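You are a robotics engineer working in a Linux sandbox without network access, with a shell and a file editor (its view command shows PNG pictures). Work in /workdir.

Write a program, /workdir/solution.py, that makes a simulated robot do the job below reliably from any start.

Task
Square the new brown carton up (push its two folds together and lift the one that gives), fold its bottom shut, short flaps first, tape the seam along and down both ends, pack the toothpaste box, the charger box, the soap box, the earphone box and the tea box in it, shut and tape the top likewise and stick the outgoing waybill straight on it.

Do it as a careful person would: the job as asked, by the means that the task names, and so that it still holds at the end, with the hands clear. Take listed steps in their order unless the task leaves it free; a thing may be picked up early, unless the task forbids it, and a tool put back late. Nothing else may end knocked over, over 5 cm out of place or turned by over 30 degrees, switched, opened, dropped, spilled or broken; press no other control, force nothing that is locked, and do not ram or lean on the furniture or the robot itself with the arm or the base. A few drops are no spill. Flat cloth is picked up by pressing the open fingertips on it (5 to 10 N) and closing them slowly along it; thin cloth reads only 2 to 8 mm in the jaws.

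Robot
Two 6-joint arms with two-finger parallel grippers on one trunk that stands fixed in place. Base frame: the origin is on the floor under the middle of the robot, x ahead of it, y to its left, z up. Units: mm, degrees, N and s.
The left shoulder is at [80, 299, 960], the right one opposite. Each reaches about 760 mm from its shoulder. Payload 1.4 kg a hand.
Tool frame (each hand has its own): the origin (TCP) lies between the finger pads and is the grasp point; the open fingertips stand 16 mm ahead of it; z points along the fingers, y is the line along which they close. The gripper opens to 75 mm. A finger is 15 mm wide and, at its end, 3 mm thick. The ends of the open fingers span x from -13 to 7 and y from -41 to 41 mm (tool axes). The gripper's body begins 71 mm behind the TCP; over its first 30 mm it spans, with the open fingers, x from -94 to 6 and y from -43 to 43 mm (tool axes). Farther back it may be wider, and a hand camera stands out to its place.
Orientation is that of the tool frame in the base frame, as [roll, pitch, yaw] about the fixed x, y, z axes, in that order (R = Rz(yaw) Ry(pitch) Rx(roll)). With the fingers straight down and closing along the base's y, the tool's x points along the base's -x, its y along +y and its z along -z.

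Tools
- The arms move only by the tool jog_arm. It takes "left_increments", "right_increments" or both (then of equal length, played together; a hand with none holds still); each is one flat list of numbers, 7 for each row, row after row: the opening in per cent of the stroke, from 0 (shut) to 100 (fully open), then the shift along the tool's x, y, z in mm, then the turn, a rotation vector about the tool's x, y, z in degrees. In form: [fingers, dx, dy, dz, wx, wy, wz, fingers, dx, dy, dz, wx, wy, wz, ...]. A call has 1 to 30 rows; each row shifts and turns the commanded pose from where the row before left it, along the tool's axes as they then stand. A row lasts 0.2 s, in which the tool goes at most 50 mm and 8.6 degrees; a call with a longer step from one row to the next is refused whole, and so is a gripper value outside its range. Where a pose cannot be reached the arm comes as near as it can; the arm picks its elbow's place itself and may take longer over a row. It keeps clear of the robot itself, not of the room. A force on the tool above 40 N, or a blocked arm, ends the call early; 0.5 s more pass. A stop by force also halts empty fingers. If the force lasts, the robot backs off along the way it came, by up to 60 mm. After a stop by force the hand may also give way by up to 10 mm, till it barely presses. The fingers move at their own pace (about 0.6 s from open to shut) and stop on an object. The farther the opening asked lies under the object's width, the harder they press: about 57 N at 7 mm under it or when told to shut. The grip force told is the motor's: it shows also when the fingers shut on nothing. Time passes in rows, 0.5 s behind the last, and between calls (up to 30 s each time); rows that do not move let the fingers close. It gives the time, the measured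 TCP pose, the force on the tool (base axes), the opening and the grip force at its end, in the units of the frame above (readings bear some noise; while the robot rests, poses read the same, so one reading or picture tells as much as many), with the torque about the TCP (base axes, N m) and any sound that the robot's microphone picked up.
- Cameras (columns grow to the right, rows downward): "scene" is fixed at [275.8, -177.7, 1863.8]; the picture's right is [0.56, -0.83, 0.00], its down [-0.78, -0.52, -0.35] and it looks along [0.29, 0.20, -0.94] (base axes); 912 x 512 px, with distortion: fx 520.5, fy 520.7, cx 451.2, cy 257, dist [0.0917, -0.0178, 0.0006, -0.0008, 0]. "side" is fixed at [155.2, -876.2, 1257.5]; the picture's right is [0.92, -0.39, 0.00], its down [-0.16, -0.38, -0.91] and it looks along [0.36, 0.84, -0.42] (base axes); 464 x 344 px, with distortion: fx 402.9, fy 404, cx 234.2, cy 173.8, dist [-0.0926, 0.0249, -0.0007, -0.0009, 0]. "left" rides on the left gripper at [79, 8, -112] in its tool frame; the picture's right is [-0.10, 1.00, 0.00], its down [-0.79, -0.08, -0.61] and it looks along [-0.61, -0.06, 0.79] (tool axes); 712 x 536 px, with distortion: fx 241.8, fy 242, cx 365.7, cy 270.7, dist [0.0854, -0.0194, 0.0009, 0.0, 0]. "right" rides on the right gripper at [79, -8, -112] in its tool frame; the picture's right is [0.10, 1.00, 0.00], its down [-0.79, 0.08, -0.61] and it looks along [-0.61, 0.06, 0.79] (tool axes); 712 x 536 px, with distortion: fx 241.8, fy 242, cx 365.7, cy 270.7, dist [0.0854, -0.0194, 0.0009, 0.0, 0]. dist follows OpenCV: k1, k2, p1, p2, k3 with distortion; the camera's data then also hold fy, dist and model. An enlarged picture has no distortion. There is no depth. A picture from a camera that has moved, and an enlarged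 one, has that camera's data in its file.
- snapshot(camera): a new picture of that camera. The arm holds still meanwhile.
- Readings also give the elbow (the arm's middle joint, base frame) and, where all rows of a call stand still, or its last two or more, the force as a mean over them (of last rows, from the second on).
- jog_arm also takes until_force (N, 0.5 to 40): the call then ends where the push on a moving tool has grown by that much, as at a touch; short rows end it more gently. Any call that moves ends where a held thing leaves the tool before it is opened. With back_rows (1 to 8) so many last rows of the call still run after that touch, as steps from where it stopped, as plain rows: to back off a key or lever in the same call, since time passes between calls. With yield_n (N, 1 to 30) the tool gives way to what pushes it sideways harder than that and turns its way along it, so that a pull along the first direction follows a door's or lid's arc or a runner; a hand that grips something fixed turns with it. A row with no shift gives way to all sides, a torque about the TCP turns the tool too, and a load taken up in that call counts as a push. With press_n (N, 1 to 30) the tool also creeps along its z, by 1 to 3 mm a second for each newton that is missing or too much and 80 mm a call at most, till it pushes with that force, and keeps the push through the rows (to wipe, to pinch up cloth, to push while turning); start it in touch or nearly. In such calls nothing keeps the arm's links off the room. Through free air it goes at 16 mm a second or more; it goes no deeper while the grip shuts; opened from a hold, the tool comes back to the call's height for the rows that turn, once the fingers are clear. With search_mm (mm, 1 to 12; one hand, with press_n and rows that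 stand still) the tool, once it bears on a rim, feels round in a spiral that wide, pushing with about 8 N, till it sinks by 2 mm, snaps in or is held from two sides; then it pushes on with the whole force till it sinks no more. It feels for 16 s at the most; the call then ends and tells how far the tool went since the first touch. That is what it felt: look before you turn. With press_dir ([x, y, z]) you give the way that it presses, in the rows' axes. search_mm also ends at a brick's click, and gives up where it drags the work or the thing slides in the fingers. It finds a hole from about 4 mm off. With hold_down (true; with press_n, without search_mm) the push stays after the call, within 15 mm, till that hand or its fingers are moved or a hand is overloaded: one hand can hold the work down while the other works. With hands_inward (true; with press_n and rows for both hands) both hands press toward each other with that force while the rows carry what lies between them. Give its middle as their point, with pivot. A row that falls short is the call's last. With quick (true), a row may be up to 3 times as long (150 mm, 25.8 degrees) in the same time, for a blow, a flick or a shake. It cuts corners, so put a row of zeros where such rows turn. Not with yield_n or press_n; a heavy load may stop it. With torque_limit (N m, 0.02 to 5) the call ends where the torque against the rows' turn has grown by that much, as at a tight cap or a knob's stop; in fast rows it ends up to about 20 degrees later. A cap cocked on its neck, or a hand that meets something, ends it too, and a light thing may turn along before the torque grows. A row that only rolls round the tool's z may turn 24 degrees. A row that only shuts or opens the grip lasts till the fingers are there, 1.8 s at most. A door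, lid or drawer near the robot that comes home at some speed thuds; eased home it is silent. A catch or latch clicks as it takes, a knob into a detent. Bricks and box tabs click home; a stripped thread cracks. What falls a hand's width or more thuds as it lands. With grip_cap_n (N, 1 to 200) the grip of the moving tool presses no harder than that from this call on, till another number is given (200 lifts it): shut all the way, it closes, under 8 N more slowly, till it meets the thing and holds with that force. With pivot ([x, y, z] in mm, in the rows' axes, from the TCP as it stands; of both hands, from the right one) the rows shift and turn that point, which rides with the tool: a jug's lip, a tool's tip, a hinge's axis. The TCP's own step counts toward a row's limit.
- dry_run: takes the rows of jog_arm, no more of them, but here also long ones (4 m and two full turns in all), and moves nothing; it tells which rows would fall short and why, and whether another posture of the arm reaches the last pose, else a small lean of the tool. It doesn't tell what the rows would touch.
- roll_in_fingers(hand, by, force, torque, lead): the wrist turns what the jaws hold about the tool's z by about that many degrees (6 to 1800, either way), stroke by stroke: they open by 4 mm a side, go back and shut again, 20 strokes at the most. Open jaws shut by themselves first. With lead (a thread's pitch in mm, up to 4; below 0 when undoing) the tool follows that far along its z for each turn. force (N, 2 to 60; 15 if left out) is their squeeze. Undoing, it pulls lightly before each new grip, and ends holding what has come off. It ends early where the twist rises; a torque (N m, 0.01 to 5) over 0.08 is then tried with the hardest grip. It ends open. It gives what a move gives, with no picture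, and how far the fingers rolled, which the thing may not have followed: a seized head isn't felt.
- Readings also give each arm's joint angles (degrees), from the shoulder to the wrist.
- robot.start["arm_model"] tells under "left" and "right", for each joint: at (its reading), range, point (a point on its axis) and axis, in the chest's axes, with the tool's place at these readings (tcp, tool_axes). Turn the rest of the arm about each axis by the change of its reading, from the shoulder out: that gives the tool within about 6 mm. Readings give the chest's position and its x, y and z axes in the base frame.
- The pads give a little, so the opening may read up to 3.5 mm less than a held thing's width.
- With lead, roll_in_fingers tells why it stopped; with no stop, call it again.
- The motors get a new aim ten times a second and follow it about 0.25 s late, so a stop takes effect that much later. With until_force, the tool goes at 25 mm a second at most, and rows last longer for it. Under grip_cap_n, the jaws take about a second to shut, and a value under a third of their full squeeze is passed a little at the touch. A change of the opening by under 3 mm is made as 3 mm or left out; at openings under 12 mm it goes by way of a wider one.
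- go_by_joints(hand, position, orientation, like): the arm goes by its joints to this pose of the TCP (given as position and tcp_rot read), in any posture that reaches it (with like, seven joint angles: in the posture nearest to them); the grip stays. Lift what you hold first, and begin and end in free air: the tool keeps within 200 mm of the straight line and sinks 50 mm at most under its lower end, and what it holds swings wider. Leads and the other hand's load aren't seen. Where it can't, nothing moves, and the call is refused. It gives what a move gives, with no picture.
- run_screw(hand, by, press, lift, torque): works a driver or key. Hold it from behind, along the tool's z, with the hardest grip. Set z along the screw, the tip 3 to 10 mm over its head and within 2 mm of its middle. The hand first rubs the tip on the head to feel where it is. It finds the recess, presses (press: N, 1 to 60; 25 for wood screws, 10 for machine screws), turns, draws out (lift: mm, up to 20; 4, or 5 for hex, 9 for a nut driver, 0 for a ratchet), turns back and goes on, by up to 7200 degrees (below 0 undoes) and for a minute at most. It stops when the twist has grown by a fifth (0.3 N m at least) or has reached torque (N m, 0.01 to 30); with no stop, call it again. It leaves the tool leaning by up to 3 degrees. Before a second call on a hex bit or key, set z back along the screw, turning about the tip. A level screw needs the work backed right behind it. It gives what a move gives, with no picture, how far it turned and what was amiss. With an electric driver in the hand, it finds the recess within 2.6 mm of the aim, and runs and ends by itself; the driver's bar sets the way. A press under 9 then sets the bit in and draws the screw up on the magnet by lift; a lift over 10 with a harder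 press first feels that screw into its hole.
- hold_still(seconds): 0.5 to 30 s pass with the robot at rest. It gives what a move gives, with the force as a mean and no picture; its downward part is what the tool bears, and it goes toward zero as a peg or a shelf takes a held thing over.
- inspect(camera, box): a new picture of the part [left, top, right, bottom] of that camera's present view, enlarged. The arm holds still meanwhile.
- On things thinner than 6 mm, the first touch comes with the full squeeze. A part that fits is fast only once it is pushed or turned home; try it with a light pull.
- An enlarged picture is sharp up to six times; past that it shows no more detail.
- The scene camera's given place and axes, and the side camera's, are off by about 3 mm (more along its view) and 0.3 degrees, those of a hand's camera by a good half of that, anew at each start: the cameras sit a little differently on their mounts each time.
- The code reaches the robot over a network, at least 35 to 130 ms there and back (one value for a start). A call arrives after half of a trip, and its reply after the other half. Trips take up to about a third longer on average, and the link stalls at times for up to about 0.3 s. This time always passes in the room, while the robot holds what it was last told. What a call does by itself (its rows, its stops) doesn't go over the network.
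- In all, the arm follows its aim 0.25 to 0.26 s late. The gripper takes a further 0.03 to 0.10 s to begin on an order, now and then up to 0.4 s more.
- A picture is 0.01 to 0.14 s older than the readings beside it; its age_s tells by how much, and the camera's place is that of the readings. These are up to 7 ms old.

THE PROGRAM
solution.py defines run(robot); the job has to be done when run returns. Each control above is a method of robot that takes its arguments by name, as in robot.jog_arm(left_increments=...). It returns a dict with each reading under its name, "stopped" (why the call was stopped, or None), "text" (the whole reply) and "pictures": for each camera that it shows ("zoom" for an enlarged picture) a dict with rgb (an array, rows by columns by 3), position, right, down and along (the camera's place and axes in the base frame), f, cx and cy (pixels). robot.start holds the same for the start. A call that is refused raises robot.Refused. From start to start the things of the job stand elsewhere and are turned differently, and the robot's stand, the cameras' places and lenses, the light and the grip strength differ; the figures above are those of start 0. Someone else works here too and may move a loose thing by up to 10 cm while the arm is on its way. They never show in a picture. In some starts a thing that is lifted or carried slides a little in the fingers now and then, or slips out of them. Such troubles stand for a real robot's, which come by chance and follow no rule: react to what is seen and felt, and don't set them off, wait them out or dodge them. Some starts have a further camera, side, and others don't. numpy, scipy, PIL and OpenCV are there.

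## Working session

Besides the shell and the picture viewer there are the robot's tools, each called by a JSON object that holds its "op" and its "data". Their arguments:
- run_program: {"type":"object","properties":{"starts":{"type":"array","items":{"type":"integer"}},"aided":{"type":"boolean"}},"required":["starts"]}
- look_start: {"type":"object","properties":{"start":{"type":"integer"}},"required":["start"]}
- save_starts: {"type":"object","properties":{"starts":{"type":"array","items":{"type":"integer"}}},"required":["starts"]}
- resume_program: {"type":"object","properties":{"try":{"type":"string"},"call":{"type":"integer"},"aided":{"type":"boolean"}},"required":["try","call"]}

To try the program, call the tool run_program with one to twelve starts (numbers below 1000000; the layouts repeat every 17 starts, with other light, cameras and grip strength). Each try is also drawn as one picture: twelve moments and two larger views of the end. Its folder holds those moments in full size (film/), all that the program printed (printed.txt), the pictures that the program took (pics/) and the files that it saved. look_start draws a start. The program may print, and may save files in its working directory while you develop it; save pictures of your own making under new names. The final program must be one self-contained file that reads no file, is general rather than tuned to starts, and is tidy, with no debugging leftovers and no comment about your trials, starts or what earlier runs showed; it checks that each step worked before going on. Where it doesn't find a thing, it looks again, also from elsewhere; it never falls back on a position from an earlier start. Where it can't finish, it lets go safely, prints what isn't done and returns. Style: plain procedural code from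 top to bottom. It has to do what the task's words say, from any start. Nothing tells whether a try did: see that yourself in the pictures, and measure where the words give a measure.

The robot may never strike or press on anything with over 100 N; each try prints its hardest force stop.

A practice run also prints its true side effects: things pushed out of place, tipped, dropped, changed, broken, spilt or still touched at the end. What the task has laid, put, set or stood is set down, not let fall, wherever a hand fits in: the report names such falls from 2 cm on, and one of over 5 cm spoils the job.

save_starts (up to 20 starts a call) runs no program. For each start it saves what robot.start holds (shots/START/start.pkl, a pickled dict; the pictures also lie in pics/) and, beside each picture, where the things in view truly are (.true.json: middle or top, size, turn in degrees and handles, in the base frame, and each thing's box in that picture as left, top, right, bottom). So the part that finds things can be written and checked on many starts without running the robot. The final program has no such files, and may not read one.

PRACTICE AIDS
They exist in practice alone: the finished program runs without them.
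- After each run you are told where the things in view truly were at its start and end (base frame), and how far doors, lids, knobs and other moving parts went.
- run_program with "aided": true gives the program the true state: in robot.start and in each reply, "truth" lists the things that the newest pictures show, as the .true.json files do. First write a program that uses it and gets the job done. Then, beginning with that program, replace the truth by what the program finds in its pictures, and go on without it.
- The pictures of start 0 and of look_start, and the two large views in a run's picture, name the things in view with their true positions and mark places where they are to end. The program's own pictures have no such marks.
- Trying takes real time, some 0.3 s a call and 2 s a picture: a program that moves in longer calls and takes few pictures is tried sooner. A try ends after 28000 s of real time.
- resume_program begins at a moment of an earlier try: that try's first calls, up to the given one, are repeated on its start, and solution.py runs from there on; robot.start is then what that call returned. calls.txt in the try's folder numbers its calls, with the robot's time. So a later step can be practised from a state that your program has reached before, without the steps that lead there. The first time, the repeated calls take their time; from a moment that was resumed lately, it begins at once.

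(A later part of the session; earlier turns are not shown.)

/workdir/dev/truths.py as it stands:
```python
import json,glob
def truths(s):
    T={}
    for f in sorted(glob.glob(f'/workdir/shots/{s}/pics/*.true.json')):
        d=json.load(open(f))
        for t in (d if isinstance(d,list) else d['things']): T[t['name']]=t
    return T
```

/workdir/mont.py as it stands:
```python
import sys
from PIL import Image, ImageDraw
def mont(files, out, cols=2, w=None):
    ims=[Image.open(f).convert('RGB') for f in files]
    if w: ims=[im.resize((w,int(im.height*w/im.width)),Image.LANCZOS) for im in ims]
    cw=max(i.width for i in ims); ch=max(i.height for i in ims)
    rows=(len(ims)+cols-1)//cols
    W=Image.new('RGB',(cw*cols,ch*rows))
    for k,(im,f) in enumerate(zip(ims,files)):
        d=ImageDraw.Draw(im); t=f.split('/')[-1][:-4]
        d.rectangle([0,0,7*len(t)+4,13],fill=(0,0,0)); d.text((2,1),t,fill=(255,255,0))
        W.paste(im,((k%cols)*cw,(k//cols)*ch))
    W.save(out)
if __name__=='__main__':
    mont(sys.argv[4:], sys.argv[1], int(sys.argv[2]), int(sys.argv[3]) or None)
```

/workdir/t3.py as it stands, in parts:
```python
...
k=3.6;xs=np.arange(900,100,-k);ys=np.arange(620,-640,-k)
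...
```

{"op": "resume_program", "data": {"try": "037_start16", "call": 328, "aided": true}}

```text
start 16: the program ran to its end; ended at 431 s after 29 calls; force stops 0; side effects: send gun is still touched; picture: runs/038_start16/film.png
truly, at the start (base frame, mm): new brown carton middle [500.0, 110.0, 752.0], turned -90.0 degrees; toothpaste box middle [378.0, 442.0, 767.0], turned -103.0 degrees; new brown carton inside top [455.0, 110.0, 828.0], turned -90.0 degrees; charger box middle [420.0, 312.0, 767.0], turned 28.0 degrees; soap box middle [568.0, 400.0, 765.0], turned 120.0 degrees; earphone box middle [683.0, 219.0, 764.0], turned 124.0 degrees; tea box middle [666.0, 398.0, 770.0], turned -55.0 degrees; outgoing waybill middle [490.0, -405.0, 825.0], turned -90.0 degrees; new brown carton back bottom flap middle [411.0, -40.0, 761.0], turned to 0.0 degrees (shut 90.0, open 0.0); new brown carton left bottom flap middle [415.0, 145.0, 758.0], turned to 0.0 degrees (shut 90.0, open 0.0); new brown carton right bottom flap middle [415.0, -75.0, 754.0], turned to -0.0 degrees (shut 90.0, open 0.0); new brown carton front bottom flap middle [411.0, 110.0, 752.0], turned to 0.0 degrees (shut 90.0, open 0.0); new brown carton left wall middle [500.0, 145.0, 758.0], turned to 2.0 degrees (shut 90.0, open 0.0); new brown carton back wall middle [500.0, -40.0, 761.0], turned to 178.0 degrees (shut 90.0, open 0.0); new brown carton right wall middle [500.0, -75.0, 754.0], turned to 2.0 degrees (shut 90.0, open 0.0); door lever middle [189.0, 572.0, 1021.0], turned to -0.0 degrees (shut 0.0, open 40.0)
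truly, at the end (base frame, mm): new brown carton middle [416.0, 14.0, 876.0], turned -46.0 degrees; toothpaste box middle [378.0, 442.0, 767.0], turned -103.0 degrees; new brown carton inside top [471.0, 67.0, 921.0], turned -46.0 degrees; charger box middle [420.0, 312.0, 767.0], turned 28.0 degrees; soap box middle [568.0, 400.0, 765.0], turned 120.0 degrees; earphone box middle [683.0, 219.0, 764.0], turned 124.0 degrees; tea box middle [666.0, 398.0, 770.0], turned -55.0 degrees; outgoing waybill middle [490.0, -405.0, 825.0], turned -90.0 degrees; blue tape gun middle [330.0, 217.0, 1047.0], turned -41.0 degrees; door lever middle [189.0, 572.0, 1021.0], turned to -0.0 degrees (shut 0.0, open 40.0); new brown carton left bottom flap middle [421.0, 117.0, 923.0], turned to 90.0 degrees (shut 90.0, open 0.0); new brown carton left wall middle [396.0, 145.0, 876.0], turned to 87.4 degrees (shut 90.0, open 0.0); new brown carton front bottom flap middle [444.0, 41.0, 927.0], turned to 90.3 degrees (shut 90.0, open 0.0); new brown carton back bottom flap middle [504.0, 90.0, 927.0], turned to 90.2 degrees (shut 90.0, open 0.0); new brown carton left top flap middle [396.0, 145.0, 791.0], turned to 0.0 degrees (shut 90.0, open 0.0); new brown carton back wall middle [531.0, 116.0, 876.0], turned to 92.6 degrees (shut 90.0, open 0.0)
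truly, parts that move: new brown carton back bottom flap turns from 90 (shut) to 0 (open) degrees: 0 at the start, 0 to 90.3 on the way, 90.2 at the end; new brown carton left bottom flap turns from 90 (shut) to 0 (open) degrees: 0 at the start, 0 to 90.2 on the way, 90 at the end; new brown carton right bottom flap turns from 90 (shut) to 0 (open) degrees: -0 at the start, -0 to 90 on the way, 90 at the end; new brown carton front bottom flap turns from 90 (shut) to 0 (open) degrees: 0 at the start, 0 to 90.3 on the way, 90.3 at the end; new brown carton left wall turns from 90 (shut) to 0 (open) degrees: 2 at the start, 2 to 87.4 on the way, 87.4 at the end; new brown carton back wall turns from 90 (shut) to 0 (open) degrees: 178 at the start, 92.6 to 178 on the way, 92.6 at the end; new brown carton right wall turns from 90 (shut) to 0 (open) degrees: 2 at the start, 2 to 87.4 on the way, 87.4 at the end; door lever turns from 0 (shut) to 40 (open) degrees: -0 at the start, -0 to -0 on the way, -0 at the end
free th 87.4 mid [465.4  72.8 875.2] X [  -0.    0. -100.] Y [-70.  72.   0.] fl [90. 90. 90. 90. nan nan  0. nan] []
left off th 87.4 mid [465.6  72.9 875.3] X [  -0.    0. -100.] Y [-70.  72.   1.] fl [90. 90. 90. 90. nan nan  0. nan] []
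cut short: stopped in row 16 (left hand): the arm was blocked; the commanded pose is now the measured one
-5 19 [-4.7  2.5 18.8] [-41.  -0. -91.] [ 0.8  0.6 -1.7 -1.6  0.2  0.6] ['heard: rip, rip']
25 19 [27.3  2.  18.6] [-51.  -1. -86.] [ 0.8  0.8 -2.1 -0.8  0.7  0.6] ['heard: rip']
55 19 [60.1  0.5 18.7] [-61.  -1. -79.] [ 0.6  0.6 -2.1  0.1  0.7  0.6] ['heard: rip']
85 19 [88.1 -3.6 17.7] [-69.  -2. -72.] [ 0.8  0.2 -2.2  1.9  0.7  0.6] ['heard: rip']
 th 87.4 mid [464.6  71.9 875.1] X [  -0.    0. -100.] Y [-70.  72.   0.] fl [90. 90. 90. 90. nan nan nan nan] []
   true-model [-2.1 -7.1 -2.9] 92
100 19 [106.6  -2.8  20.7] [-73.  -3. -68.] [ 0.7  0.6 -3.2  3.8  1.1  0.9] []
110 19 [114.8   2.   19.7] [-74.  -2. -67.] [ 0.5  0.7 -3.7  4.8  1.1  1.1] []
118 19 [118.6   2.5  21.7] [-74.  -1. -67.] [ 0.5  1.  -4.4  5.7  1.3  1.4] []
126 19 [126.1   2.2  21.4] [-74.  -1. -67.] [ 0.5  1.2 -5.1  6.6  1.4  1.7] []
cut short: ['right hand out of reach, approached as far as the arm can: row 1 (row 1: the arm would meet the other arm; short by 6.0 mm and 0.0 degrees)']
134 19 [129.8   3.8  21.1] [-74.  -0. -67.] [0. 0. 0. 0. 0. 0.] []
cut short: ['right hand out of reach, approached as far as the arm can: row 1 (row 1: the arm would meet the other arm; short by 9.0 mm and 1.0 degrees)']
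142 19 [130.3   3.9  21.7] [-74.  -0. -67.] [0. 0. 0. 0. 0. 0.] []
 th 87.4 mid [464.6  72.  875.5] X [  -0.    0. -100.] Y [-70.  72.   0.] fl [90. 90. 90. nan nan nan  0. nan] []
   true-model [-0.7 -7.6 -4.6] 91
125 -15 [129.7  -4.4   6.5] [-75.  -3. -66.] [-0.2  0.3  0.9  1.8 -1.1  0.9] []
124 -30 [120.1  -2.7  -1.3] [-78.  -3. -63.] [-0.3  0.7  1.6  3.6 -2.1  3.3] ['heard: rip']
122 -45 [119.8  -6.   -3.9] [-79.  -4. -62.] [-0.6  1.4  2.9  5.4 -3.1  6.6] []
121 -55 [122.3 -10.1  -7.5] [-78.  -6. -62.] [-0.9  2.6  3.7  7.  -3.6  7. ] []
 th 87.4 mid [473.6  65.3 875.5] X [   0.   -0. -100.] Y [-70.  72.  -0.] fl [90. 90. 90. nan nan nan  0. nan] []
   true-model [ 1.  -4.2  1.4] 94
```

```bash
cd /workdir; python3 mont.py view/m.png 2 600 runs/038_start16/a_side.png runs/038_start16/b_side.png $(ls runs/038_start16/pics/*scene.png | tail -1) $(ls runs/038_start16/pics/*side.png | tail -1); ls runs/038_start16/pics | tail; grep -n "" runs/038_start16/calls.txt | tail -30 | head -8
```

```text
401_side.json
401_side.png
402_zoom.json
402_zoom.png
407_scene.json
407_scene.png
408_side.json
408_side.png
409_zoom.json
409_zoom.png
328:328 403.8 s inspect
329:329 403.8 s snapshot
330:330 403.9 s snapshot
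331:331 407.5 s jog_arm
332:332 407.5 s snapshot
333:333 407.6 s snapshot
334:334 411.7 s jog_arm
335:335 413.8 s jog_arm
```

View /workdir/view/m.png

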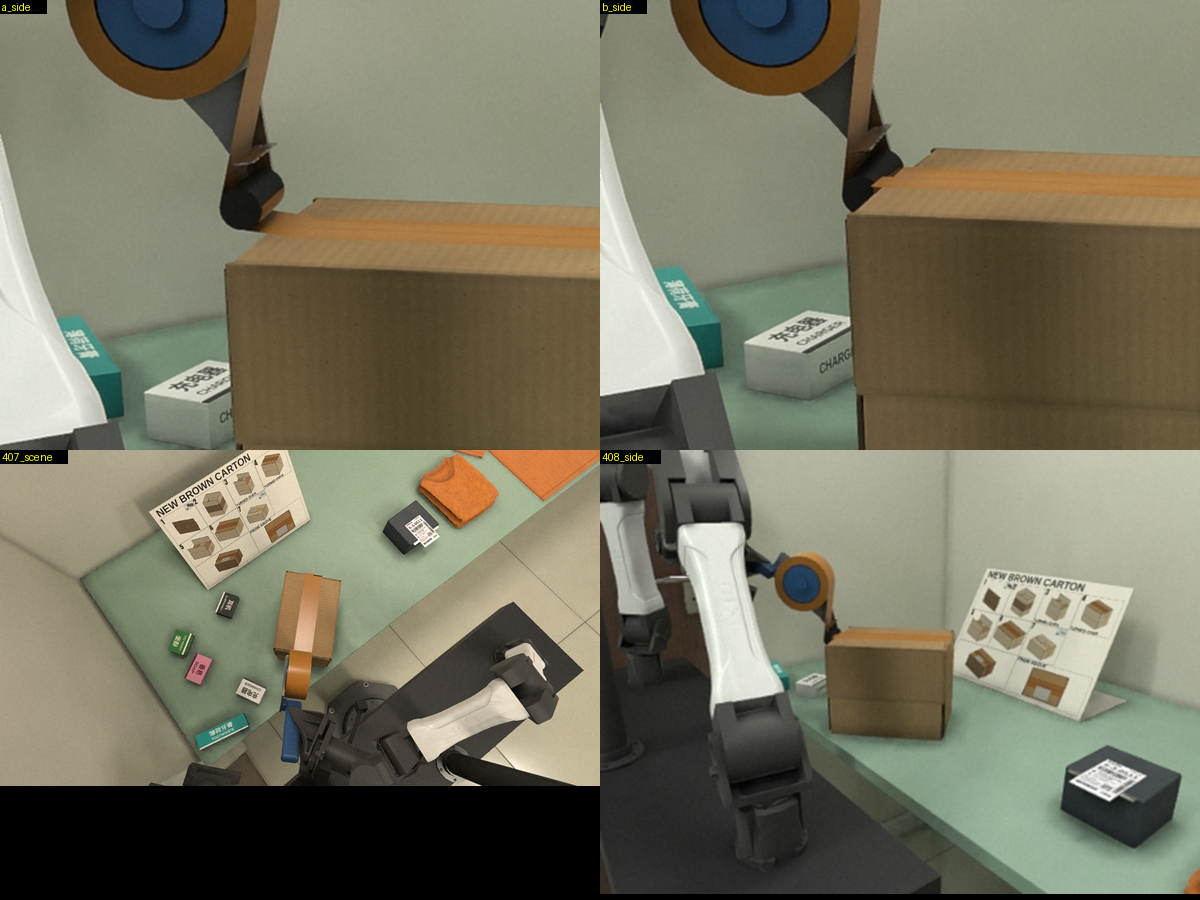

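```bash
cd /workdir
cat t3.py; cat dev/plan.py | head -30; ls view; python3 - <<'E'
import sys; sys.path.insert(0,'dev')
from truths import truths
for s in range(17):
    t=truths(s)
    print(s,*[(k.split()[0][:4],[int(v) for v in t[k]['centre'][:2]],int(t[k].get('yaw',0))) for k in t if not k.startswith('new brown carton ')])
E
```

```text
import sys; sys.path.insert(0,'/workdir/dev')
from exp import *
k=3.6;xs=np.arange(900,100,-k);ys=np.arange(620,-640,-k)
G=np.stack(np.meshgrid(xs,ys,indexing='ij'),-1).reshape(-1,2);P=np.c_[G,np.full(len(G),752.)]
ims=[]
for s in range(17):
    c=pickle.load(open(f'shots/{s}/start.pkl','rb'))['pictures']['scene']
    u=proj(c,P).reshape(len(xs),len(ys),2).astype('f4');im=cv2.remap(c['rgb'],u[...,0],u[...,1],cv2.INTER_AREA)
    for x in range(200,900,100):
        r=int((900-x)/k);im[r,:6]=255;im[r,-6:]=255
    for y in range(-600,601,100):im[-5:,int((620-y)/k)]=255
    im[-12:,int(620/k)]=255
    cv2.putText(im,str(s),(8,14),0,0.5,(255,255,0),1);ims.append(np.pad(im,((1,1),(1,1),(0,0))))
ims+=[ims[0]*0]*3
Image.fromarray(np.vstack([np.hstack(ims[i:i+4]) for i in range(0,20,4)])).save('view/m.png')
from vis import *
def links(h,Q):
    """for many joint vectors: the frames that ride on the upper arm, the forearm, the wrist and the tool"""
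    P,A,T0=joints_model(h);Q=np.atleast_2d(Q);M=np.tile(np.eye(4),(len(Q),1,1));out=[]
    for j in range(6):
        R=Rot.from_rotvec(np.radians(Q[:,j]-REF[j])[:,None]*A[j]).as_matrix()
        D=np.tile(np.eye(4),(len(Q),1,1));D[:,:3,:3]=R;D[:,:3,3]=P[j]-R@P[j];M=M@D;out.append(M)
    return out,M@T0
def hand_balls(gap):
    B=[]
    for s in(-1,1):
        for z in(12,0,-14,-28,-44,-60):
            r=max(4,1.5+0.13*(16-z))
            B+=[(x,s*(gap/2+r-2),z,r) for x in np.arange(7-r,-(12+0.9*(12-z))+r-1,-1.7*r)]
    B+=[(x,y,z,22) for x in(-74,-44,-14) for y in(-24,24) for z in(-92,-116)]
    B+=[(79,0,-118,28),(35,0,-120,15),(-44,0,-140,38),(-44,0,-170,42)]
    return np.array(B,float)
def balls(h,Q,gap=40,extra=None):
    L,T=links(h,Q);P=joints_model(h)[0];H=hand_balls(gap)
    if extra is not None:H=np.r_[H,extra]
    fore=np.linspace(P[2],P[3],6);put=lambda M,p:p@M[:,:3,:3].transpose(0,2,1)+M[:,None,:3,3]
    return np.concatenate([put(T,H[:,:3]),put(L[2],fore)],1),np.r_[H[:,3],np.full(6,42.)]
def box_of(B):
    E=np.array([B[4]-B[0],B[2]-B[0],B[1]-B[0]]);n=np.linalg.norm(E,axis=1)
    return B.mean(0),(E/n[:,None]).T,n/2
def block(p,yaw,size): return np.array(p,float),rot(Z,yaw),np.array(size)/2
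FIXED=[block([500,0,700],0,[900,3000,100]),block([-90,0,840],0,[400,800,110]),block([500,700,1000],0,[1500,300,1000]),block([170,530,1021],0,[130,90,40])]
def clearance(h,Q,boxes,gap=40,extra=None,other=None):
    C,r=balls(h,Q,gap,extra);d=np.full(C.shape[:2],1e3)
    for p,R,half in boxes:
a.png
b.png
c1.png
c2.png
c22.png
c26.png
m.png
m0.png
m1.png
m2.png
0 ('new', [505, 99], -68) ('toot', [484, 305], -7) ('char', [617, 342], -9) ('soap', [493, 398], 154) ('earp', [725, 379], 6) ('tea', [676, 196], 105) ('outg', [545, -448], -69) ('door', [189, 572], 0)
1 ('toot', [337, 377], -102) ('char', [432, 334], -159) ('soap', [501, 439], 71) ('earp', [554, 339], 0) ('tea', [604, 479], -55) ('outg', [537, -392], -95) ('blue', [524, -218], -2)
2 ('toot', [387, 363], 108) ('char', [661, 464], -62) ('soap', [537, 459], -123) ('earp', [710, 148], 177) ('tea', [566, 330], 38) ('outg', [380, -389], -87) ('door', [189, 622], 0)
3 ('new', [364, 23], -71) ('toot', [408, 337], 174) ('char', [341, 250], -30) ('soap', [429, 431], 87) ('earp', [642, 289], 58) ('tea', [592, 41], 61) ('outg', [311, -490], -94) ('labe', [347, -492], -94) ('blue', [448, -284], 11)
4 ('new', [405, 90], -77) ('toot', [390, 443], 91) ('char', [570, 260], -102) ('soap', [353, 283], 115) ('earp', [509, 402], 91) ('tea', [612, 418], -145) ('outg', [386, -434], -78)
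5 ('new', [350, 60], -90) ('toot', [250, 403], -106) ('char', [538, 76], -22) ('soap', [374, 387], 83) ('earp', [506, 279], 173) ('tea', [236, 237], -86) ('outg', [340, -455], -90)
6 ('new', [407, 63], -73) ('toot', [563, 281], -107) ('char', [656, 434], 131) ('soap', [689, 286], 119) ('earp', [405, 430], 159) ('tea', [399, 265], -89) ('outg', [353, -494], -83) ('labe', [389, -490], -83) ('blue', [480, -325], -3) ('door', [139, 522], 0)
7 ('new', [351, 118], -98) ('toot', [257, 386], 73) ('char', [368, 294], 155) ('soap', [396, 424], -115) ('earp', [592, 277], -49) ('tea', [546, 425], 71) ('outg', [471, -422], -103)
8 ('new', [366, 127], -100) ('toot', [290, 407], 110) ('char', [393, 397], -82) ('soap', [471, 513], 105) ('earp', [586, 466], 48) ('tea', [513, 292], 4) ('outg', [274, -367], -85)
9 ('new', [302, 110], -77) ('toot', [207, 385], 70) ('char', [523, 171], -101) ('soap', [308, 459], -104) ('earp', [311, 332], 179) ('tea', [420, 348], 105) ('outg', [217, -445], -86)
10 ('new', [478, 118], -89) ('toot', [331, 329], -89) ('char', [673, 205], 64) ('soap', [715, 365], 126) ('earp', [451, 366], -98) ('tea', [541, 412], -83) ('outg', [457, -440], -91)
11 ('new', [408, 67], -105) ('toot', [276, 359], 95) ('char', [364, 342], -57) ('soap', [566, 417], -71) ('earp', [491, 239], 88) ('tea', [453, 465], 150) ('outg', [359, -446], -64)
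12 ('new', [400, 10], -90) ('toot', [410, 199], -15) ('char', [437, 389], -44) ('soap', [403, 290], 5) ('earp', [576, 178], 97) ('tea', [312, 344], -112) ('outg', [390, -505], -90)
13 ('new', [381, 122], -77) ('toot', [364, 427], -64) ('char', [571, 468], -26) ('soap', [629, 335], -42) ('earp', [556, 224], 77) ('tea', [671, 159], -74) ('outg', [379, -427], -78) ('door', [139, 572], 0)
14 ('new', [400, 110], -90) ('toot', [300, 350], -87) ('char', [580, 115], 153) ('soap', [403, 390], 5) ('earp', [608, 253], -71) ('tea', [545, 479], 30) ('outg', [390, -405], -90)
15 ('new', [382, 56], -83) ('toot', [326, 326], -137) ('char', [459, 268], 134) ('soap', [463, 440], 146) ('earp', [587, 210], -173) ('tea', [592, 393], 4) ('outg', [456, -478], -85)
16 ('new', [500, 110], -90) ('toot', [378, 442], -103) ('char', [420, 312], 28) ('soap', [568, 400], 120) ('earp', [683, 219], 124) ('tea', [666, 398], -55) ('outg', [490, -405], -90) ('door', [189, 572], 0)
```

```bash
cd /workdir; python3 t3.py
```

```text
(no output)
```

View /workdir/view/m.png

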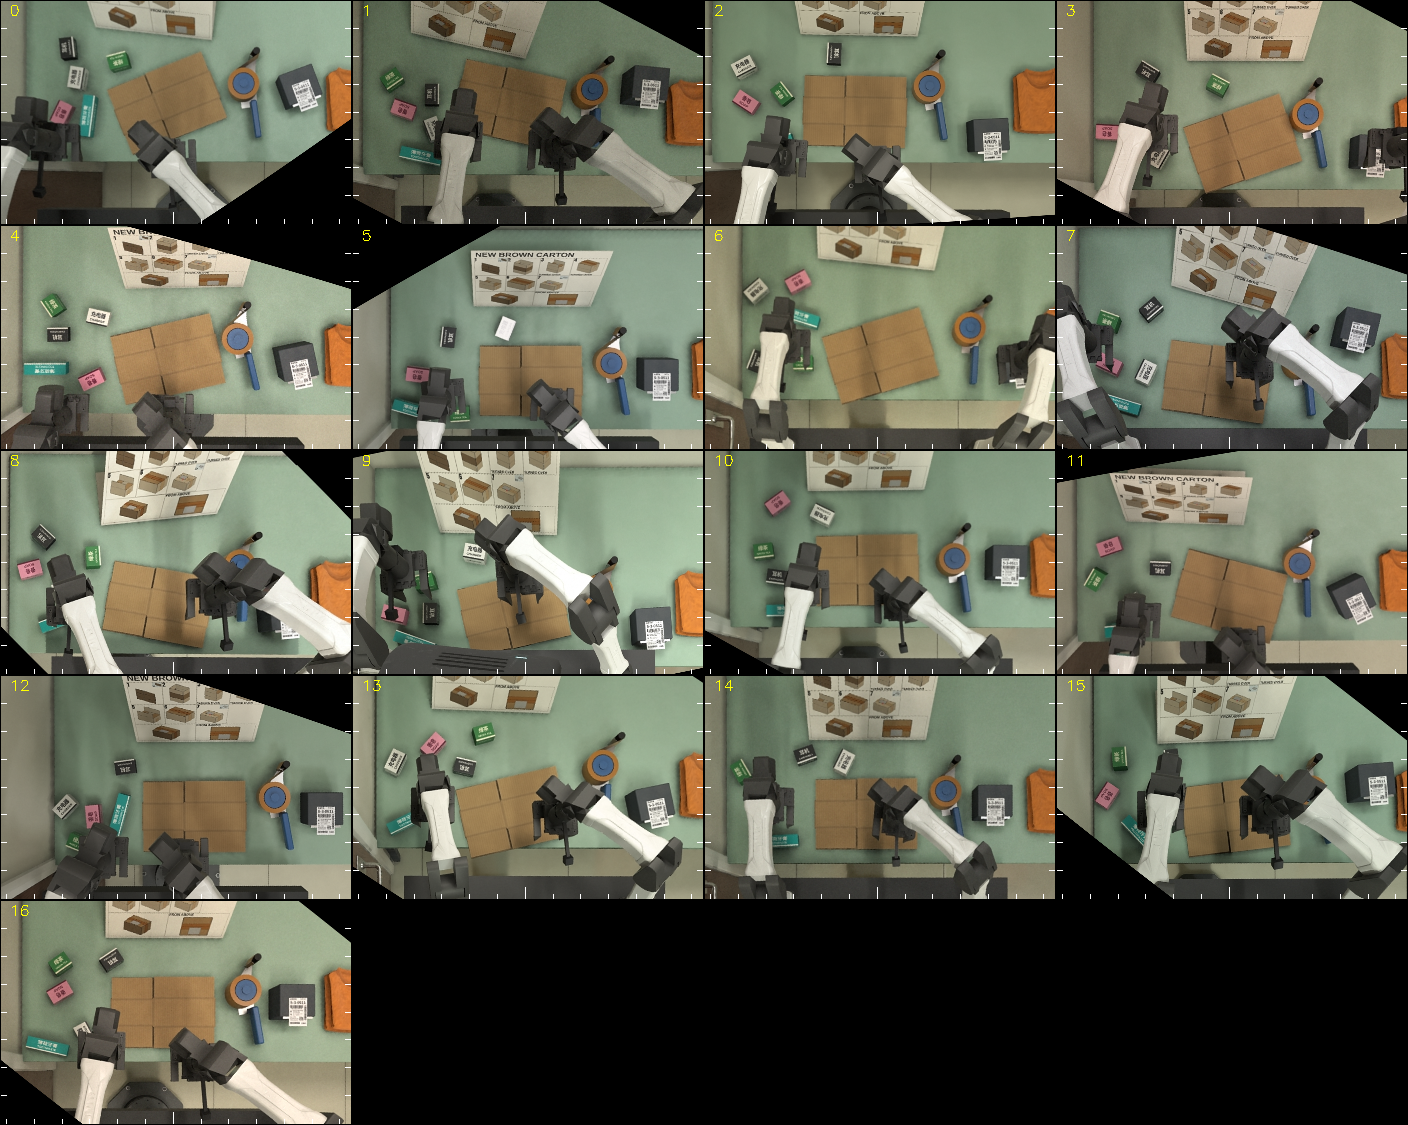

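```bash
cd /workdir; for r in 011 021 026 029 031; do echo "=== $r"; cat runs/${r}_start16/solution.py | grep -v '^import\|^from'; cut -c1-210 runs/${r}_start16/printed.txt | head -24; done
```

```text
=== 011
def run(robot):
    begin(robot)
    x=490
    RL,RR=down(0,15,-35),down(0,15,0)
    yl=220;yr=yl-370
    go(left=tip([x,yl+15,790],RL),right=tip([x,yr-10,790],RR),grips={'left':0,'right':0})
    go(v=10,left=tip([x,yl+12,745],RL),right=tip([x,yr-10,745],RR))
    def at(th,F,lift=0):
        t=np.radians(th)
        return dict(left=push('left',tip([x,yl,746],RL),[0,-F,0]),right=push('right',tip([x,yl-220-150*np.cos(t),749+138*np.sin(t)+lift],RR),[0,F,0]))
    for th,F,lift in((0,3,0),(0,8,0),(0,22,0),(3,22,8),(6,22,12),(10,22,12),(15,18,10),(25,12,8),(40,8,5),(60,6,0),(75,5,0),(90,5,0)):
        r=move(v=10,w=3,**at(th,F,lift));lw=brief('th%d F%d'%(th,F))
        if r['stopped']:return
    shots('a',[500,35,800],230,('side','scene'))
    for th,F in((80,2),(70,0),(50,0)):
        r=move(v=10,w=3,**at(th,F));brief('back%d'%th)
    note(robot.hold_still(seconds=5));brief('wait')
    shots('b',[500,35,800],230,('side','scene'))
th0 F3 lw 2.0 [500.0, 112.0, 752.0] -90.0 0 l [492.9 220.  753.1] F[-0.3  3.6  0.7] r [ 491.5 -148.2  752.8] F[-2.7 -4.  -0.4]
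th0 F8 lw 2.0 [503.0, 112.0, 752.0] -91.0 0 l [491.5 218.2 751.9] F[-2.2  7.4  1.3] r [ 491.4 -146.2  752.8] F[-5.1 -9.6  0.3]
th0 F22 lw 2.1 [504.0, 112.0, 752.0] -91.0 0 l [490.9 213.9 753.2] F[-4.  19.7  2.5] r [ 490.7 -140.2  754.1] F[ -4.9 -22.2   1. ]
th3 F22 lw 3.0 [504.0, 112.0, 752.0] -91.0 0 l [491.2 214.  753.3] F[ 0.3 20.7  1.3] r [ 489.9 -140.5  756.9] F[ -0.4 -19.9  -1.6]
th6 F22 lw 7.2 [503.0, 111.0, 752.0] -91.0 0 l [491.2 214.  753.3] F[ 0.6 20.5  0.3] r [ 488.5 -139.6  767.6] F[ -0.6 -19.9  -0.3]
th10 F22 lw 12.5 [503.0, 111.0, 752.0] -91.0 0 l [491.2 214.  753.3] F[-0.3 20.4  1.7] r [ 487.5 -137.4  781.8] F[  2.5 -19.7  -0.5]
th15 F18 lw 17.5 [503.0, 111.0, 752.0] -91.0 0 l [491.5 215.5 752.4] F[-4.6 15.   1.2] r [ 489.2 -135.8  793.2] F[ -2.8 -17.1  -0.3]
th25 F12 lw 24.1 [504.0, 111.0, 752.0] -91.0 0 l [492.2 216.8 752.2] F[ 1.4 12.   1.2] r [ 490.4 -132.5  809.2] F[ -2.  -12.8  -0.4]
th40 F8 lw 37.7 [504.0, 111.0, 752.0] -91.0 0 l [492.4 218.1 751.7] F[-2.4  7.3  1.7] r [ 490.8 -116.9  840.2] F[-0.1 -8.4  0.6]
th60 F6 lw 66.7 [505.0, 110.0, 753.0] -90.0 1 l [492.6 218.6 751.7] F[1.1 5.6 1.9] r [495.8 -62.2 886.6] F[-10.4  -9.    1.2]
th75 F5 lw 84.8 [506.0, 109.0, 753.0] -90.0 1 l [492.4 219.1 751.5] F[0.  4.4 0.7] r [495.8 -19.1 899. ] F[-5.5 -5.8  0.2]
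th90 F5 lw 99.8 [504.0, 109.0, 754.0] -91.0 1 l [492.4 218.8 751.5] F[0.3 4.5 0.7] r [492.2  18.6 898.5] F[-5.1 -7.2 -0.9]
back80 lw 89.8 [501.0, 107.0, 753.0] -92.0 1 l [492.  218.6 751.2] F[-1.1  1.6  1.6] r [486.5 -14.1 879.1] F[9.6 5.7 2.4]
back70 lw 74.7 [501.0, 107.0, 753.0] -92.0 0 l [492.2 219.6 751.1] F[ 0.2 -0.8  1.6] r [485.3 -53.9 871.6] F[10.5  5.7  1.7]
back50 lw 54.6 [502.0, 108.0, 752.0] -92.0 0 l [492.1 219.5 751.1] F[-0.6  0.2  1.1] r [485.8 -99.6 847.6] F[6.6 3.2 1.3]
wait lw 54.4 [502.0, 108.0, 752.0] -92.0 0 l [492.1 219.5 751.1] F[0.  0.1 1.4] r [485.8 -99.9 847.5] F[3.9 2.1 0.1]
=== 021
def run(robot):
    resume(robot)
    T,th,fl=report('rest')
    RV=down(0,28,22)
    def vee(th,F=(0,0,0),up=0,out=0):
        t=np.radians(th);K=xf(T,[-10,-113-150*np.cos(t),150*np.sin(t)+3.5])
        return push('right',tip(K+[0,-out,up-15],RV,y=-20),F)
    RL=down(0,15,-35)
    move(right=vee(th,up=50,out=12),grips={'right':53})
    move(v=10,right=vee(th,out=12),left=push('left',tip([490,220,746],RL),[0,-3,0]))
    for t,F in((45,(0,4,-2)),(60,(0,4,-2)),(80,(0,3,-4)),(97,(0,3,-7))):
        move(v=10,right=vee(t,F));report('cmd%d'%t)
    shots('a',[500,0,830],200,('side',))
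    go(v=20,left=[tip([470,260,790],RL),tip([330,300,900],down(0,15,-10))]);report('left away')
    last=97
    for top in(115,130,145):
        move(v=10,right=[vee(t,(0,0,-3)) for t in np.linspace(last,top,5)]);report('cmd%d'%top)
        last=top
    shots('b',[500,150,830],200,('side',))
    for t in(130,115,100):
        move(v=10,right=vee(t,up=5));report('back%d'%t)
    move(v=10,right=vee(100,up=40));report('up')
    note(robot.hold_still(seconds=20));report('later')
rest th 41.8 mid [501.3  51.7 803.5] X [100.  -2.  -0.] Y [  2. 100.   0.] fl [ 0. nan  0. -0. nan nan  0. -0.] lF[-0.  0.  1.] rF[ 4.  2. -1.]
cmd45 th 45.6 mid [501.5  51.4 807.5] X [100.  -1.   0.] Y [  1. 100.   0.] fl [nan  0.  0. -0. nan nan  0. -0.] lF[0. 2. 2.] rF[-4. -4.  1.]
cmd60 th 65.0 mid [502.3  71.1 822.1] X [100.  -1.   0.] Y [  1. 100.   0.] fl [ 0.  0.  0. -0. nan nan  0. -0.] lF[-0.  2.  4.] rF[-4. -4. -1.]
cmd80 th 82.1 mid [501.9  91.9 828.9] X [100.  -1.   0.] Y [  1. 100.   1.] fl [ 0.  0.  0. -0. nan nan  0. nan] lF[1. 1. 3.] rF[-6. -6.  1.]
cmd97 th 99.2 mid [502.3 113.4 829. ] X [100.  -1.   0.] Y [  1. 100.   1.] fl [ 0.  0.  0. -0. nan nan  0. -0.] lF[0. 2. 2.] rF[-2. -3.  4.]
left away th 98.7 mid [501.9 113.8 827.9] X [100.  -1.   0.] Y [  1. 100.  -0.] fl [ 0.  0.  0. -0. nan  0. nan -0.] lF[4. 1. 0.] rF[-3. -4.  4.]
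cmd115 th 115.2 mid [502.2 134.8 821.4] X [100.  -1.  -0.] Y [  1. 100.   0.] fl [ 0.  0.  0. -0.  0.  0. nan -0.] lF[ 4.  1. -0.] rF[-6. -6.  0.]
cmd130 th 132.3 mid [502.4 153.6 808.9] X [100.  -1.  -0.] Y [  1. 100.   0.] fl [ 0.  0.  0. -0. nan  0. nan -0.] lF[3. 1. 0.] rF[-4. -4.  1.]
cmd145 th 135.0 mid [512.5 178.5 806.4] X [100.  -1.  -0.] Y [  1. 100.  -0.] fl [ 0.  0.  0. -0. nan  0. nan -0.] lF[2. 1. 0.] rF[-7. -8.  5.]
back130 th 128.8 mid [509.7 170.  811.9] X [100.  -1.  -0.] Y [  1. 100.  -0.] fl [ 0.  0.  0. -0. nan  0. nan -0.] lF[ 2. -0. -0.] rF[3. 2. 0.]
back115 th 114.4 mid [509.4 154.1 822. ] X [100.  -1.  -0.] Y [  1. 100.  -0.] fl [ 0.  0.  0. -0. nan  0. nan -0.] lF[2. 1. 1.] rF[5. 5. 1.]
back100 th 98.7 mid [509.1 134.6 827.9] X [100.  -1.  -0.] Y [  1. 100.   0.] fl [ 0.  0.  0. -0. nan  0. nan -0.] lF[3. 1. 0.] rF[6. 5. 1.]
up th 85.1 mid [508.6 117.2 828.5] X [100.  -1.  -0.] Y [  1. 100.   0.] fl [nan  0.  0. -0. nan  0. nan -0.] lF[2. 1. 0.] rF[-0.  0. -3.]
later th 84.6 mid [508.6 116.4 828.5] X [100.  -1.  -0.] Y [  1. 100.   0.] fl [nan  0.  0. -0. nan  0. nan -0.] lF[2. 1. 0.] rF[ 0.  1. -2.]
=== 026
def run(robot):
    resume(robot)
    T,th,fl=report('now');mid=xf(T,[0,-75*np.cos(np.radians(th)),75*np.sin(np.radians(th))]);yaw=np.degrees(np.arctan2(T[1,0],T[0,0]))
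    G=T@flap_pinch(1,th,-10,30,-1)
    park('left',0);travel('right',G@pose([0,0,-70]),60)
    go(v=15,right=G);grip('right',0,4)
    def at(t,lift,u=None):
        u=t if u is None else u
        return tipped(mid[:2]*(1-u)+np.array([390,-70])*u,yaw*(1-u)-80*u,90*t,lift,82)@flap_pinch(1,82,-10*(1-t),30,-1)
    go(v=12,w=3,right=at(0.1,40,0));report('lifted')
    go(v=12,w=3,right=[at(t,40) for t in(0.25,0.5)]);report('half')
    go(v=12,w=3,right=[at(t,40) for t in(0.75,1)]);report('up')
    shots('a',[400,-60,870],260,('side',))
    go(v=6,right=at(1,0));report('down')
    grip('right',50,4);move(v=15,right=S['cmd']['right']@pose([0,0,-60]));T,th,fl=report('free')
    R=down(-40,20)
    near=lambda phi,r=60,o=3:xf(T@flap_frame(3,th,phi),[0,o+1.75,r])
    travel('left',tip(near(-15),R),0)
    for phi in(0,10,20,30,45):
        go(v=6,left=tip(near(phi),R));report('push%d'%phi);print(tip_of('left')-near(phi))
    shots('b',[400,-60,870],260,('side',))
    go(v=6,left=tip(near(-15),R));report('back')
now th 77.0 mid [513.3  22.  826.8] X [100.   8.   0.] Y [ -8. 100.   0.] fl [nan  0.  0. -0. nan  0.  0. nan] lF[-0.  0. -2.] rF[2. 1. 2.]
lifted th 75.5 mid [498.9  23.4 861.3] X [ 95.   5. -30.] Y [ -7. 100.  -3.] fl [ 0. -2.  0. -0. nan  0. nan nan] lF[2. 1. 1.] rF[-0.  2. -5.]
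half th 75.6 mid [444.2 -21.3 922.9] X [ 51. -41. -76.] Y [61. 79. -2.] fl [ 0. -1.  0. -0. nan  0. nan nan] lF[ 2. -1.  1.] rF[-4. -4. -5.]
up th 75.6 mid [385.6 -77.4 890.9] X [  -4.   -6. -100.] Y [98. 19. -5.] fl [ 0. -2.  0. -0. nan  0. nan nan] lF[ 2. -1.  0.] rF[2. 3. 1.]
down th 77.3 mid [393.8 -70.4 876.9] X [   1.   -0. -100.] Y [98. 18.  1.] fl [ 0. -0.  0. -0. nan -0. nan nan] lF[ 1. -1.  1.] rF[2. 1. 8.]
free th 77.3 mid [394.7 -70.4 876.2] X [  -0.   -0. -100.] Y [98. 18. -0.] fl [ 0. -0.  0. -0. nan -0. nan nan] lF[ 1. -0.  1.] rF[-2. -2. -4.]
Traceback (most recent call last):
  File "solution.py", line 20, in run
    travel('left',tip(near(-15),R),0)
    ~~~~~~^^^^^^^^^^^^^^^^^^^^^^^^^^^
  File "/workdir/dev/exp.py", line 123, in travel
    return play({h:along(h,way,v)},None if g is None else {h:g})
  File "/workdir/dev/base.py", line 79, in play
    if 'out of reach' in r['text']: raise RuntimeError([l for l in r['text'].split('\n') if 'out of reach' in l])
                                    ^^^^^^^^^^^^^^^^^^^^^^^^^^^^^^^^^^^^^^^^^^^^^^^^^^^^^^^^^^^^^^^^^^^^^^^^^^^^^
RuntimeError: ['left hand out of reach, approached as far as the arm can: row 11 (row 11: the arm would meet the other arm; short by 17.0 mm and 2.0 degrees)']
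=== 029
def midof(T,th): return xf(T,[0,-75*np.cos(np.radians(th)),75*np.sin(np.radians(th))])
def run(robot):
    resume(robot)
    T,th,fl=report('free');m=midof(T,th)[:2];yaw=np.degrees(np.arctan2(T[1,1],T[0,1]))-90
    C=lambda t,lift:tipped(m*(1-t)+np.array([400,0])*t,yaw*(1-t),90,lift,th)
    way=[C(0,0),C(0,35),C(.5,35),C(1,35),C(1,0)]
    park('left');lab,Ts,Q=best('right',[(0,[c@flap_pinch(0,th,0,-30,1,-40) for c in way])])
    travel('right',Ts[0]@pose([0,0,-55]),50,Q[0]);go(v=15,right=Ts[0]);grip('right',0,4)
    go(v=15,w=5,right=Ts[1:-1]);go(v=6,right=Ts[-1]);grip('right',50,3);go(v=20,right=Ts[-1]@pose([0,0,-55]))
    T,th,fl=report('turned');m=midof(T,th)[:2]
    K={'left':2,'right':3};G={}
    for h in HANDS[::-1]:
        G[h],Ts,Q=best(h,[((a,f),[T@flap_pinch(K[h],th,-5,a,f)]) for a in(-25,25) for f in(1,-1)])
        travel(h,Ts[0]@pose([0,0,-55]),40,Q[0])
    at=lambda t:{h:tipped(m,0,90,0,t)@flap_pinch(K[h],t,-5,*G[h]) for h in HANDS}
    go(v=15,**at(th));play({h:[S['cmd'][h]]*4 for h in HANDS},{h:0 for h in HANDS});print(gaps())
    for t in(90,100):
        go(v=10,w=4,**at(t));report('shear%d'%t)
    go(v=10,w=4,**at(90));play({h:[S['cmd'][h]]*4 for h in HANDS},{h:50 for h in HANDS});report('open')
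    move(v=20,**{h:S['cmd'][h]@pose([0,0,-50]) for h in HANDS});report('free')
    shots('a',[400,0,870],260,('side',))
free th 73.2 mid [425.4 -68.3 876.3] X [  -0.   -0. -100.] Y [98. 20. -0.] fl [ 0.  0. nan  2.  1.  0. nan -0.] lF[ 3. -4.  2.] rF[1. 1. 2.]
right [(25, 0)]
turned th 70.8 mid [393.3   7.  874.3] X [   3.   -0. -100.] Y [  0. 100.  -0.] fl [ 1.  0.  0.  1. -1. nan nan nan] lF[ 1. -1.  1.] rF[-2.  0. -4.]
right [(35, (25, -1)), (0, (25, 1))]
left [(41, (-25, 1))]
([2.6, 2.6], [54.2, 54.2])
shear90 th 88.6 mid [397.   12.3 874.4] X [   3.   -0. -100.] Y [ -0. 100.  -0.] fl [ 1.  0. -4. -6. nan nan nan  7.] lF[1. 1. 5.] rF[-1.  1.  2.]
shear100 th 97.9 mid [396.7  14.  874.5] X [   3.    0. -100.] Y [ -1. 100.  -0.] fl [ 1.  0. -3. -6. nan nan nan  9.] lF[1. 3. 5.] rF[2. 2. 5.]
open th 88.5 mid [396.3  11.4 874.3] X [   3.   -0. -100.] Y [ -2. 100.  -0.] fl [ 1.  0. -1. -1. nan nan nan  2.] lF[ 1. -1.  2.] rF[-0.  0. -0.]
free th 88.5 mid [396.3  11.4 874.3] X [   3.   -0. -100.] Y [ -2. 100.  -0.] fl [ 1.  0. -1. -1. nan nan nan  2.] lF[-0.  1. -2.] rF[-0. -1. -3.]
=== 031
def run(robot):
    resume(robot)
    T,th,fl=report('free');K={'left':2,'right':3}
    def at(p,F=0,r=58):
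        o={}
        for h in HANDS:
            W=T@flap_frame(K[h],th,p);o[h]=push(h,on_face(W,lean(-SIDE[h]*80,35),r),-F*W[:3,1])
        return o
    def sweep(a,b,F):
        way=[at(p,F) for p in np.linspace(a,b,5)[1:]]
        move(v=12,**{h:[w[h] for w in way] for h in HANDS});report('p%d F%d'%(b,F))
    sweep(60,30,0)
    sweep(50,120,8);sweep(120,135,8);sweep(135,150,8);shots('a',[400,0,900],220,('side','scene'))
    sweep(130,40,0);note(robot.hold_still(seconds=5));report('later')
    sweep(70,135,8);note(robot.hold_still(seconds=20));report('held');sweep(130,40,0)
    note(robot.hold_still(seconds=20));report('later')
free th 87.0 mid [395.2   8.7 874. ] X [   3.    0. -100.] Y [ -1. 100.   0.] fl [-1. -1. 60. 62. nan nan nan  0.] lF[ 0.  0. -1.] rF[ 0.  1. -0.]
p30 F0 th 87.0 mid [395.2   8.7 874. ] X [   3.    0. -100.] Y [ -1. 100.   0.] fl [-1. -1. 60. 62. nan nan nan  0.] lF[-0.  0. -2.] rF[ 2.  2. -2.]
p120 F8 th 87.4 mid [395.2   8.9 873.8] X [   2.    0. -100.] Y [ -1. 100.   0.] fl [ -2.  nan 129. 134.  nan  nan  -0.   0.] lF[-0. -2.  4.] rF[1. 3. 4.]
p135 F8 th 87.5 mid [395.4   8.9 873.8] X [   2.    0. -100.] Y [ -1. 100.   0.] fl [ -2.  nan 148. 147.  nan  nan  -0.   0.] lF[ 1. -4.  6.] rF[0. 5. 7.]
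p150 F8 th 87.5 mid [399.3   8.9 873.7] X [   2.   -0. -100.] Y [ -1. 100.  -0.] fl [ -2.  nan 146. 145.  nan  nan  -0.   0.] lF[ 1. -8.  7.] rF[2. 8. 9.]
p40 F0 th 87.4 mid [397.5   8.  873.9] X [   3.   -0. -100.] Y [ -1. 100.  -0.] fl [-2. -1. 84. 91. nan nan nan  0.] lF[-0. -0. -3.] rF[ 4.  3. -1.]
later th 87.4 mid [397.5   8.  873.9] X [   3.   -0. -100.] Y [ -1. 100.  -0.] fl [-2. -1. 84. 91. nan nan nan  0.] lF[-0. -1. -2.] rF[ 1.  1. -1.]
p135 F8 th 87.5 mid [397.9   8.1 873.8] X [   2.    0. -100.] Y [ -1. 100.   0.] fl [ -2.  nan 148. 148.  nan  nan   0.   1.] lF[-1. -6.  9.] rF[1. 6. 6.]
held th 87.5 mid [397.9   8.  873.8] X [   2.    0. -100.] Y [ -1. 100.   0.] fl [ -1.  nan 148. 147.  nan  nan   0.   1.] lF[-0. -5.  7.] rF[1. 6. 7.]
p40 F0 th 87.4 mid [398.    7.5 873.9] X [   3.   -0. -100.] Y [ -1. 100.  -0.] fl [-1. -1. 95. 95. nan nan nan  1.] lF[ 1. -1. -2.] rF[ 2.  2. -3.]
later th 87.4 mid [398.    7.5 873.9] X [   3.   -0. -100.] Y [ -1. 100.  -0.] fl [-1. -1. 95. 95. nan nan nan  1.] lF[ 1. -1. -2.] rF[ 0.  1. -2.]
```

```bash
cd /workdir; sed -n 1,119p dev/base.py | grep -n -A8 "def down\|def proj\|def zoom_at\|def snap\|def zoom\|def ray"; cat runs/038_start16/pics/402_zoom.json; cat shots/0/pics/*left.json | head -c 700; python3 -c "
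import pickle
s=pickle.load(open('shots/0/start.pkl','rb'));print(s.keys());print({k:(v if k!='rgb' else v.shape) for k,v in s['pictures']['left'].items()})"
```

```text
44:def down(yaw=0,pitch=0,roll=0):
45-    """fingers down; yaw about z; pitch>0 points the fingers forward; roll>0 points them to the left"""
46-    return rot(Z,yaw)@rot(Y,-pitch)@rot(X,roll)@np.diag([-1.,1,-1])
47-S={}
48-def note(r):
49-    if 'left_position' in r:
50-        S['r']=r
51-    if r.get('truth'): S['truth']={t['name']:t for t in r['truth']}
52-    return r
--
102:def snap(cam,name=None):
103-    p=note(S['robot'].snapshot(camera=cam))['pictures'][cam]
104-    if name: Image.fromarray(p['rgb']).save(name+'.png')
105-    return p
106:def zoom(cam,box,name=None):
107-    p=note(S['robot'].inspect(camera=cam,box=[int(b) for b in box]))['pictures']['zoom']
108-    if name: Image.fromarray(p['rgb']).save(name+'.png')
109-    return p
110:def proj(c,P):
111-    q=(np.atleast_2d(P)-c['position'])@np.array([c['right'],c['down'],c['along']]).T
112-    x,y=q[:,0]/q[:,2],q[:,1]/q[:,2]
113-    k1,k2,p1,p2,k3=c.get('dist',np.zeros(5)); r2=x*x+y*y; s=1+k1*r2+k2*r2*r2
114-    return np.c_[c['f']*(x*s+2*p1*x*y+p2*(r2+2*x*x))+c['cx'], c.get('fy',c['f'])*(y*s+p1*(r2+2*y*y)+2*p2*x*y)+c['cy']]
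115:def zoom_at(cam,P,r,name=None):
116-    c=S['robot'].start['pictures'].get(cam) or S.setdefault('cam_'+cam,None)
117-    if c is None: c=S['cam_'+cam]=snap(cam)
118-    u=proj(c,P)[0];k=r*c['f']/np.linalg.norm(np.array(P)-c['position']);H,W=c['rgb'].shape[:2]
119-    return zoom(cam,[max(0,u[0]-k),max(0,u[1]-k),min(W,u[0]+k),min(H,u[1]+k)],name)
{"position": [-80.3, -696.5, 1170.1], "right": [0.7965, -0.6046, 0.0], "down": [-0.1932, -0.2545, -0.9476], "along": [0.573, 0.7548, -0.3195], "f": 1326.2, "cx": 400.3, "cy": 281.2, "age_s": 0.085}{"position": [241.4, 289.8, 1076.1], "right": [0.1011, 0.9948, -0.0087], "down": [0.7813, -0.074, 0.6198], "along": [0.616, -0.0694, -0.7847], "f": 241.8, "cx": 365.7, "cy": 270.7, "fy": 242.0, "dist": [0.0854, -0.0194, 0.0009, 0.0, 0], "model": "radial", "age_s": 0.037}dict_keys(['stopped', 'text', 'clock', 'left_position', 'left_tcp_rot', 'left_contact_force', 'left_wrist_torque', 'left_finger_gap', 'left_grip_force', 'left_joint angles', 'left_elbow', 'right_position', 'right_tcp_rot', 'right_contact_force', 'right_wrist_torque', 'right_finger_gap', 'right_grip_force', 'right_joint angles', 'right_elbow', 'chest position', 'chest axes', 'pictures', 'arm_model'])
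{'position': array([ 241.4,  289.8, 1076.1]), 'right': array([ 0.1011,  0.9948, -0.0087]), 'down': array([ 0.7813, -0.074 ,  0.6198]), 'along': array([ 0.616 , -0.0694, -0.7847]), 'f': 241.8, 'cx': 365.7, 'cy': 270.7, 'fy': 242.0, 'dist': array([ 0.0854, -0.0194,  0.0009,  0.    ,  0.    ]), 'model': 'radial', 'age_s': 0.037, 'rgb': (536, 712, 3)}
```

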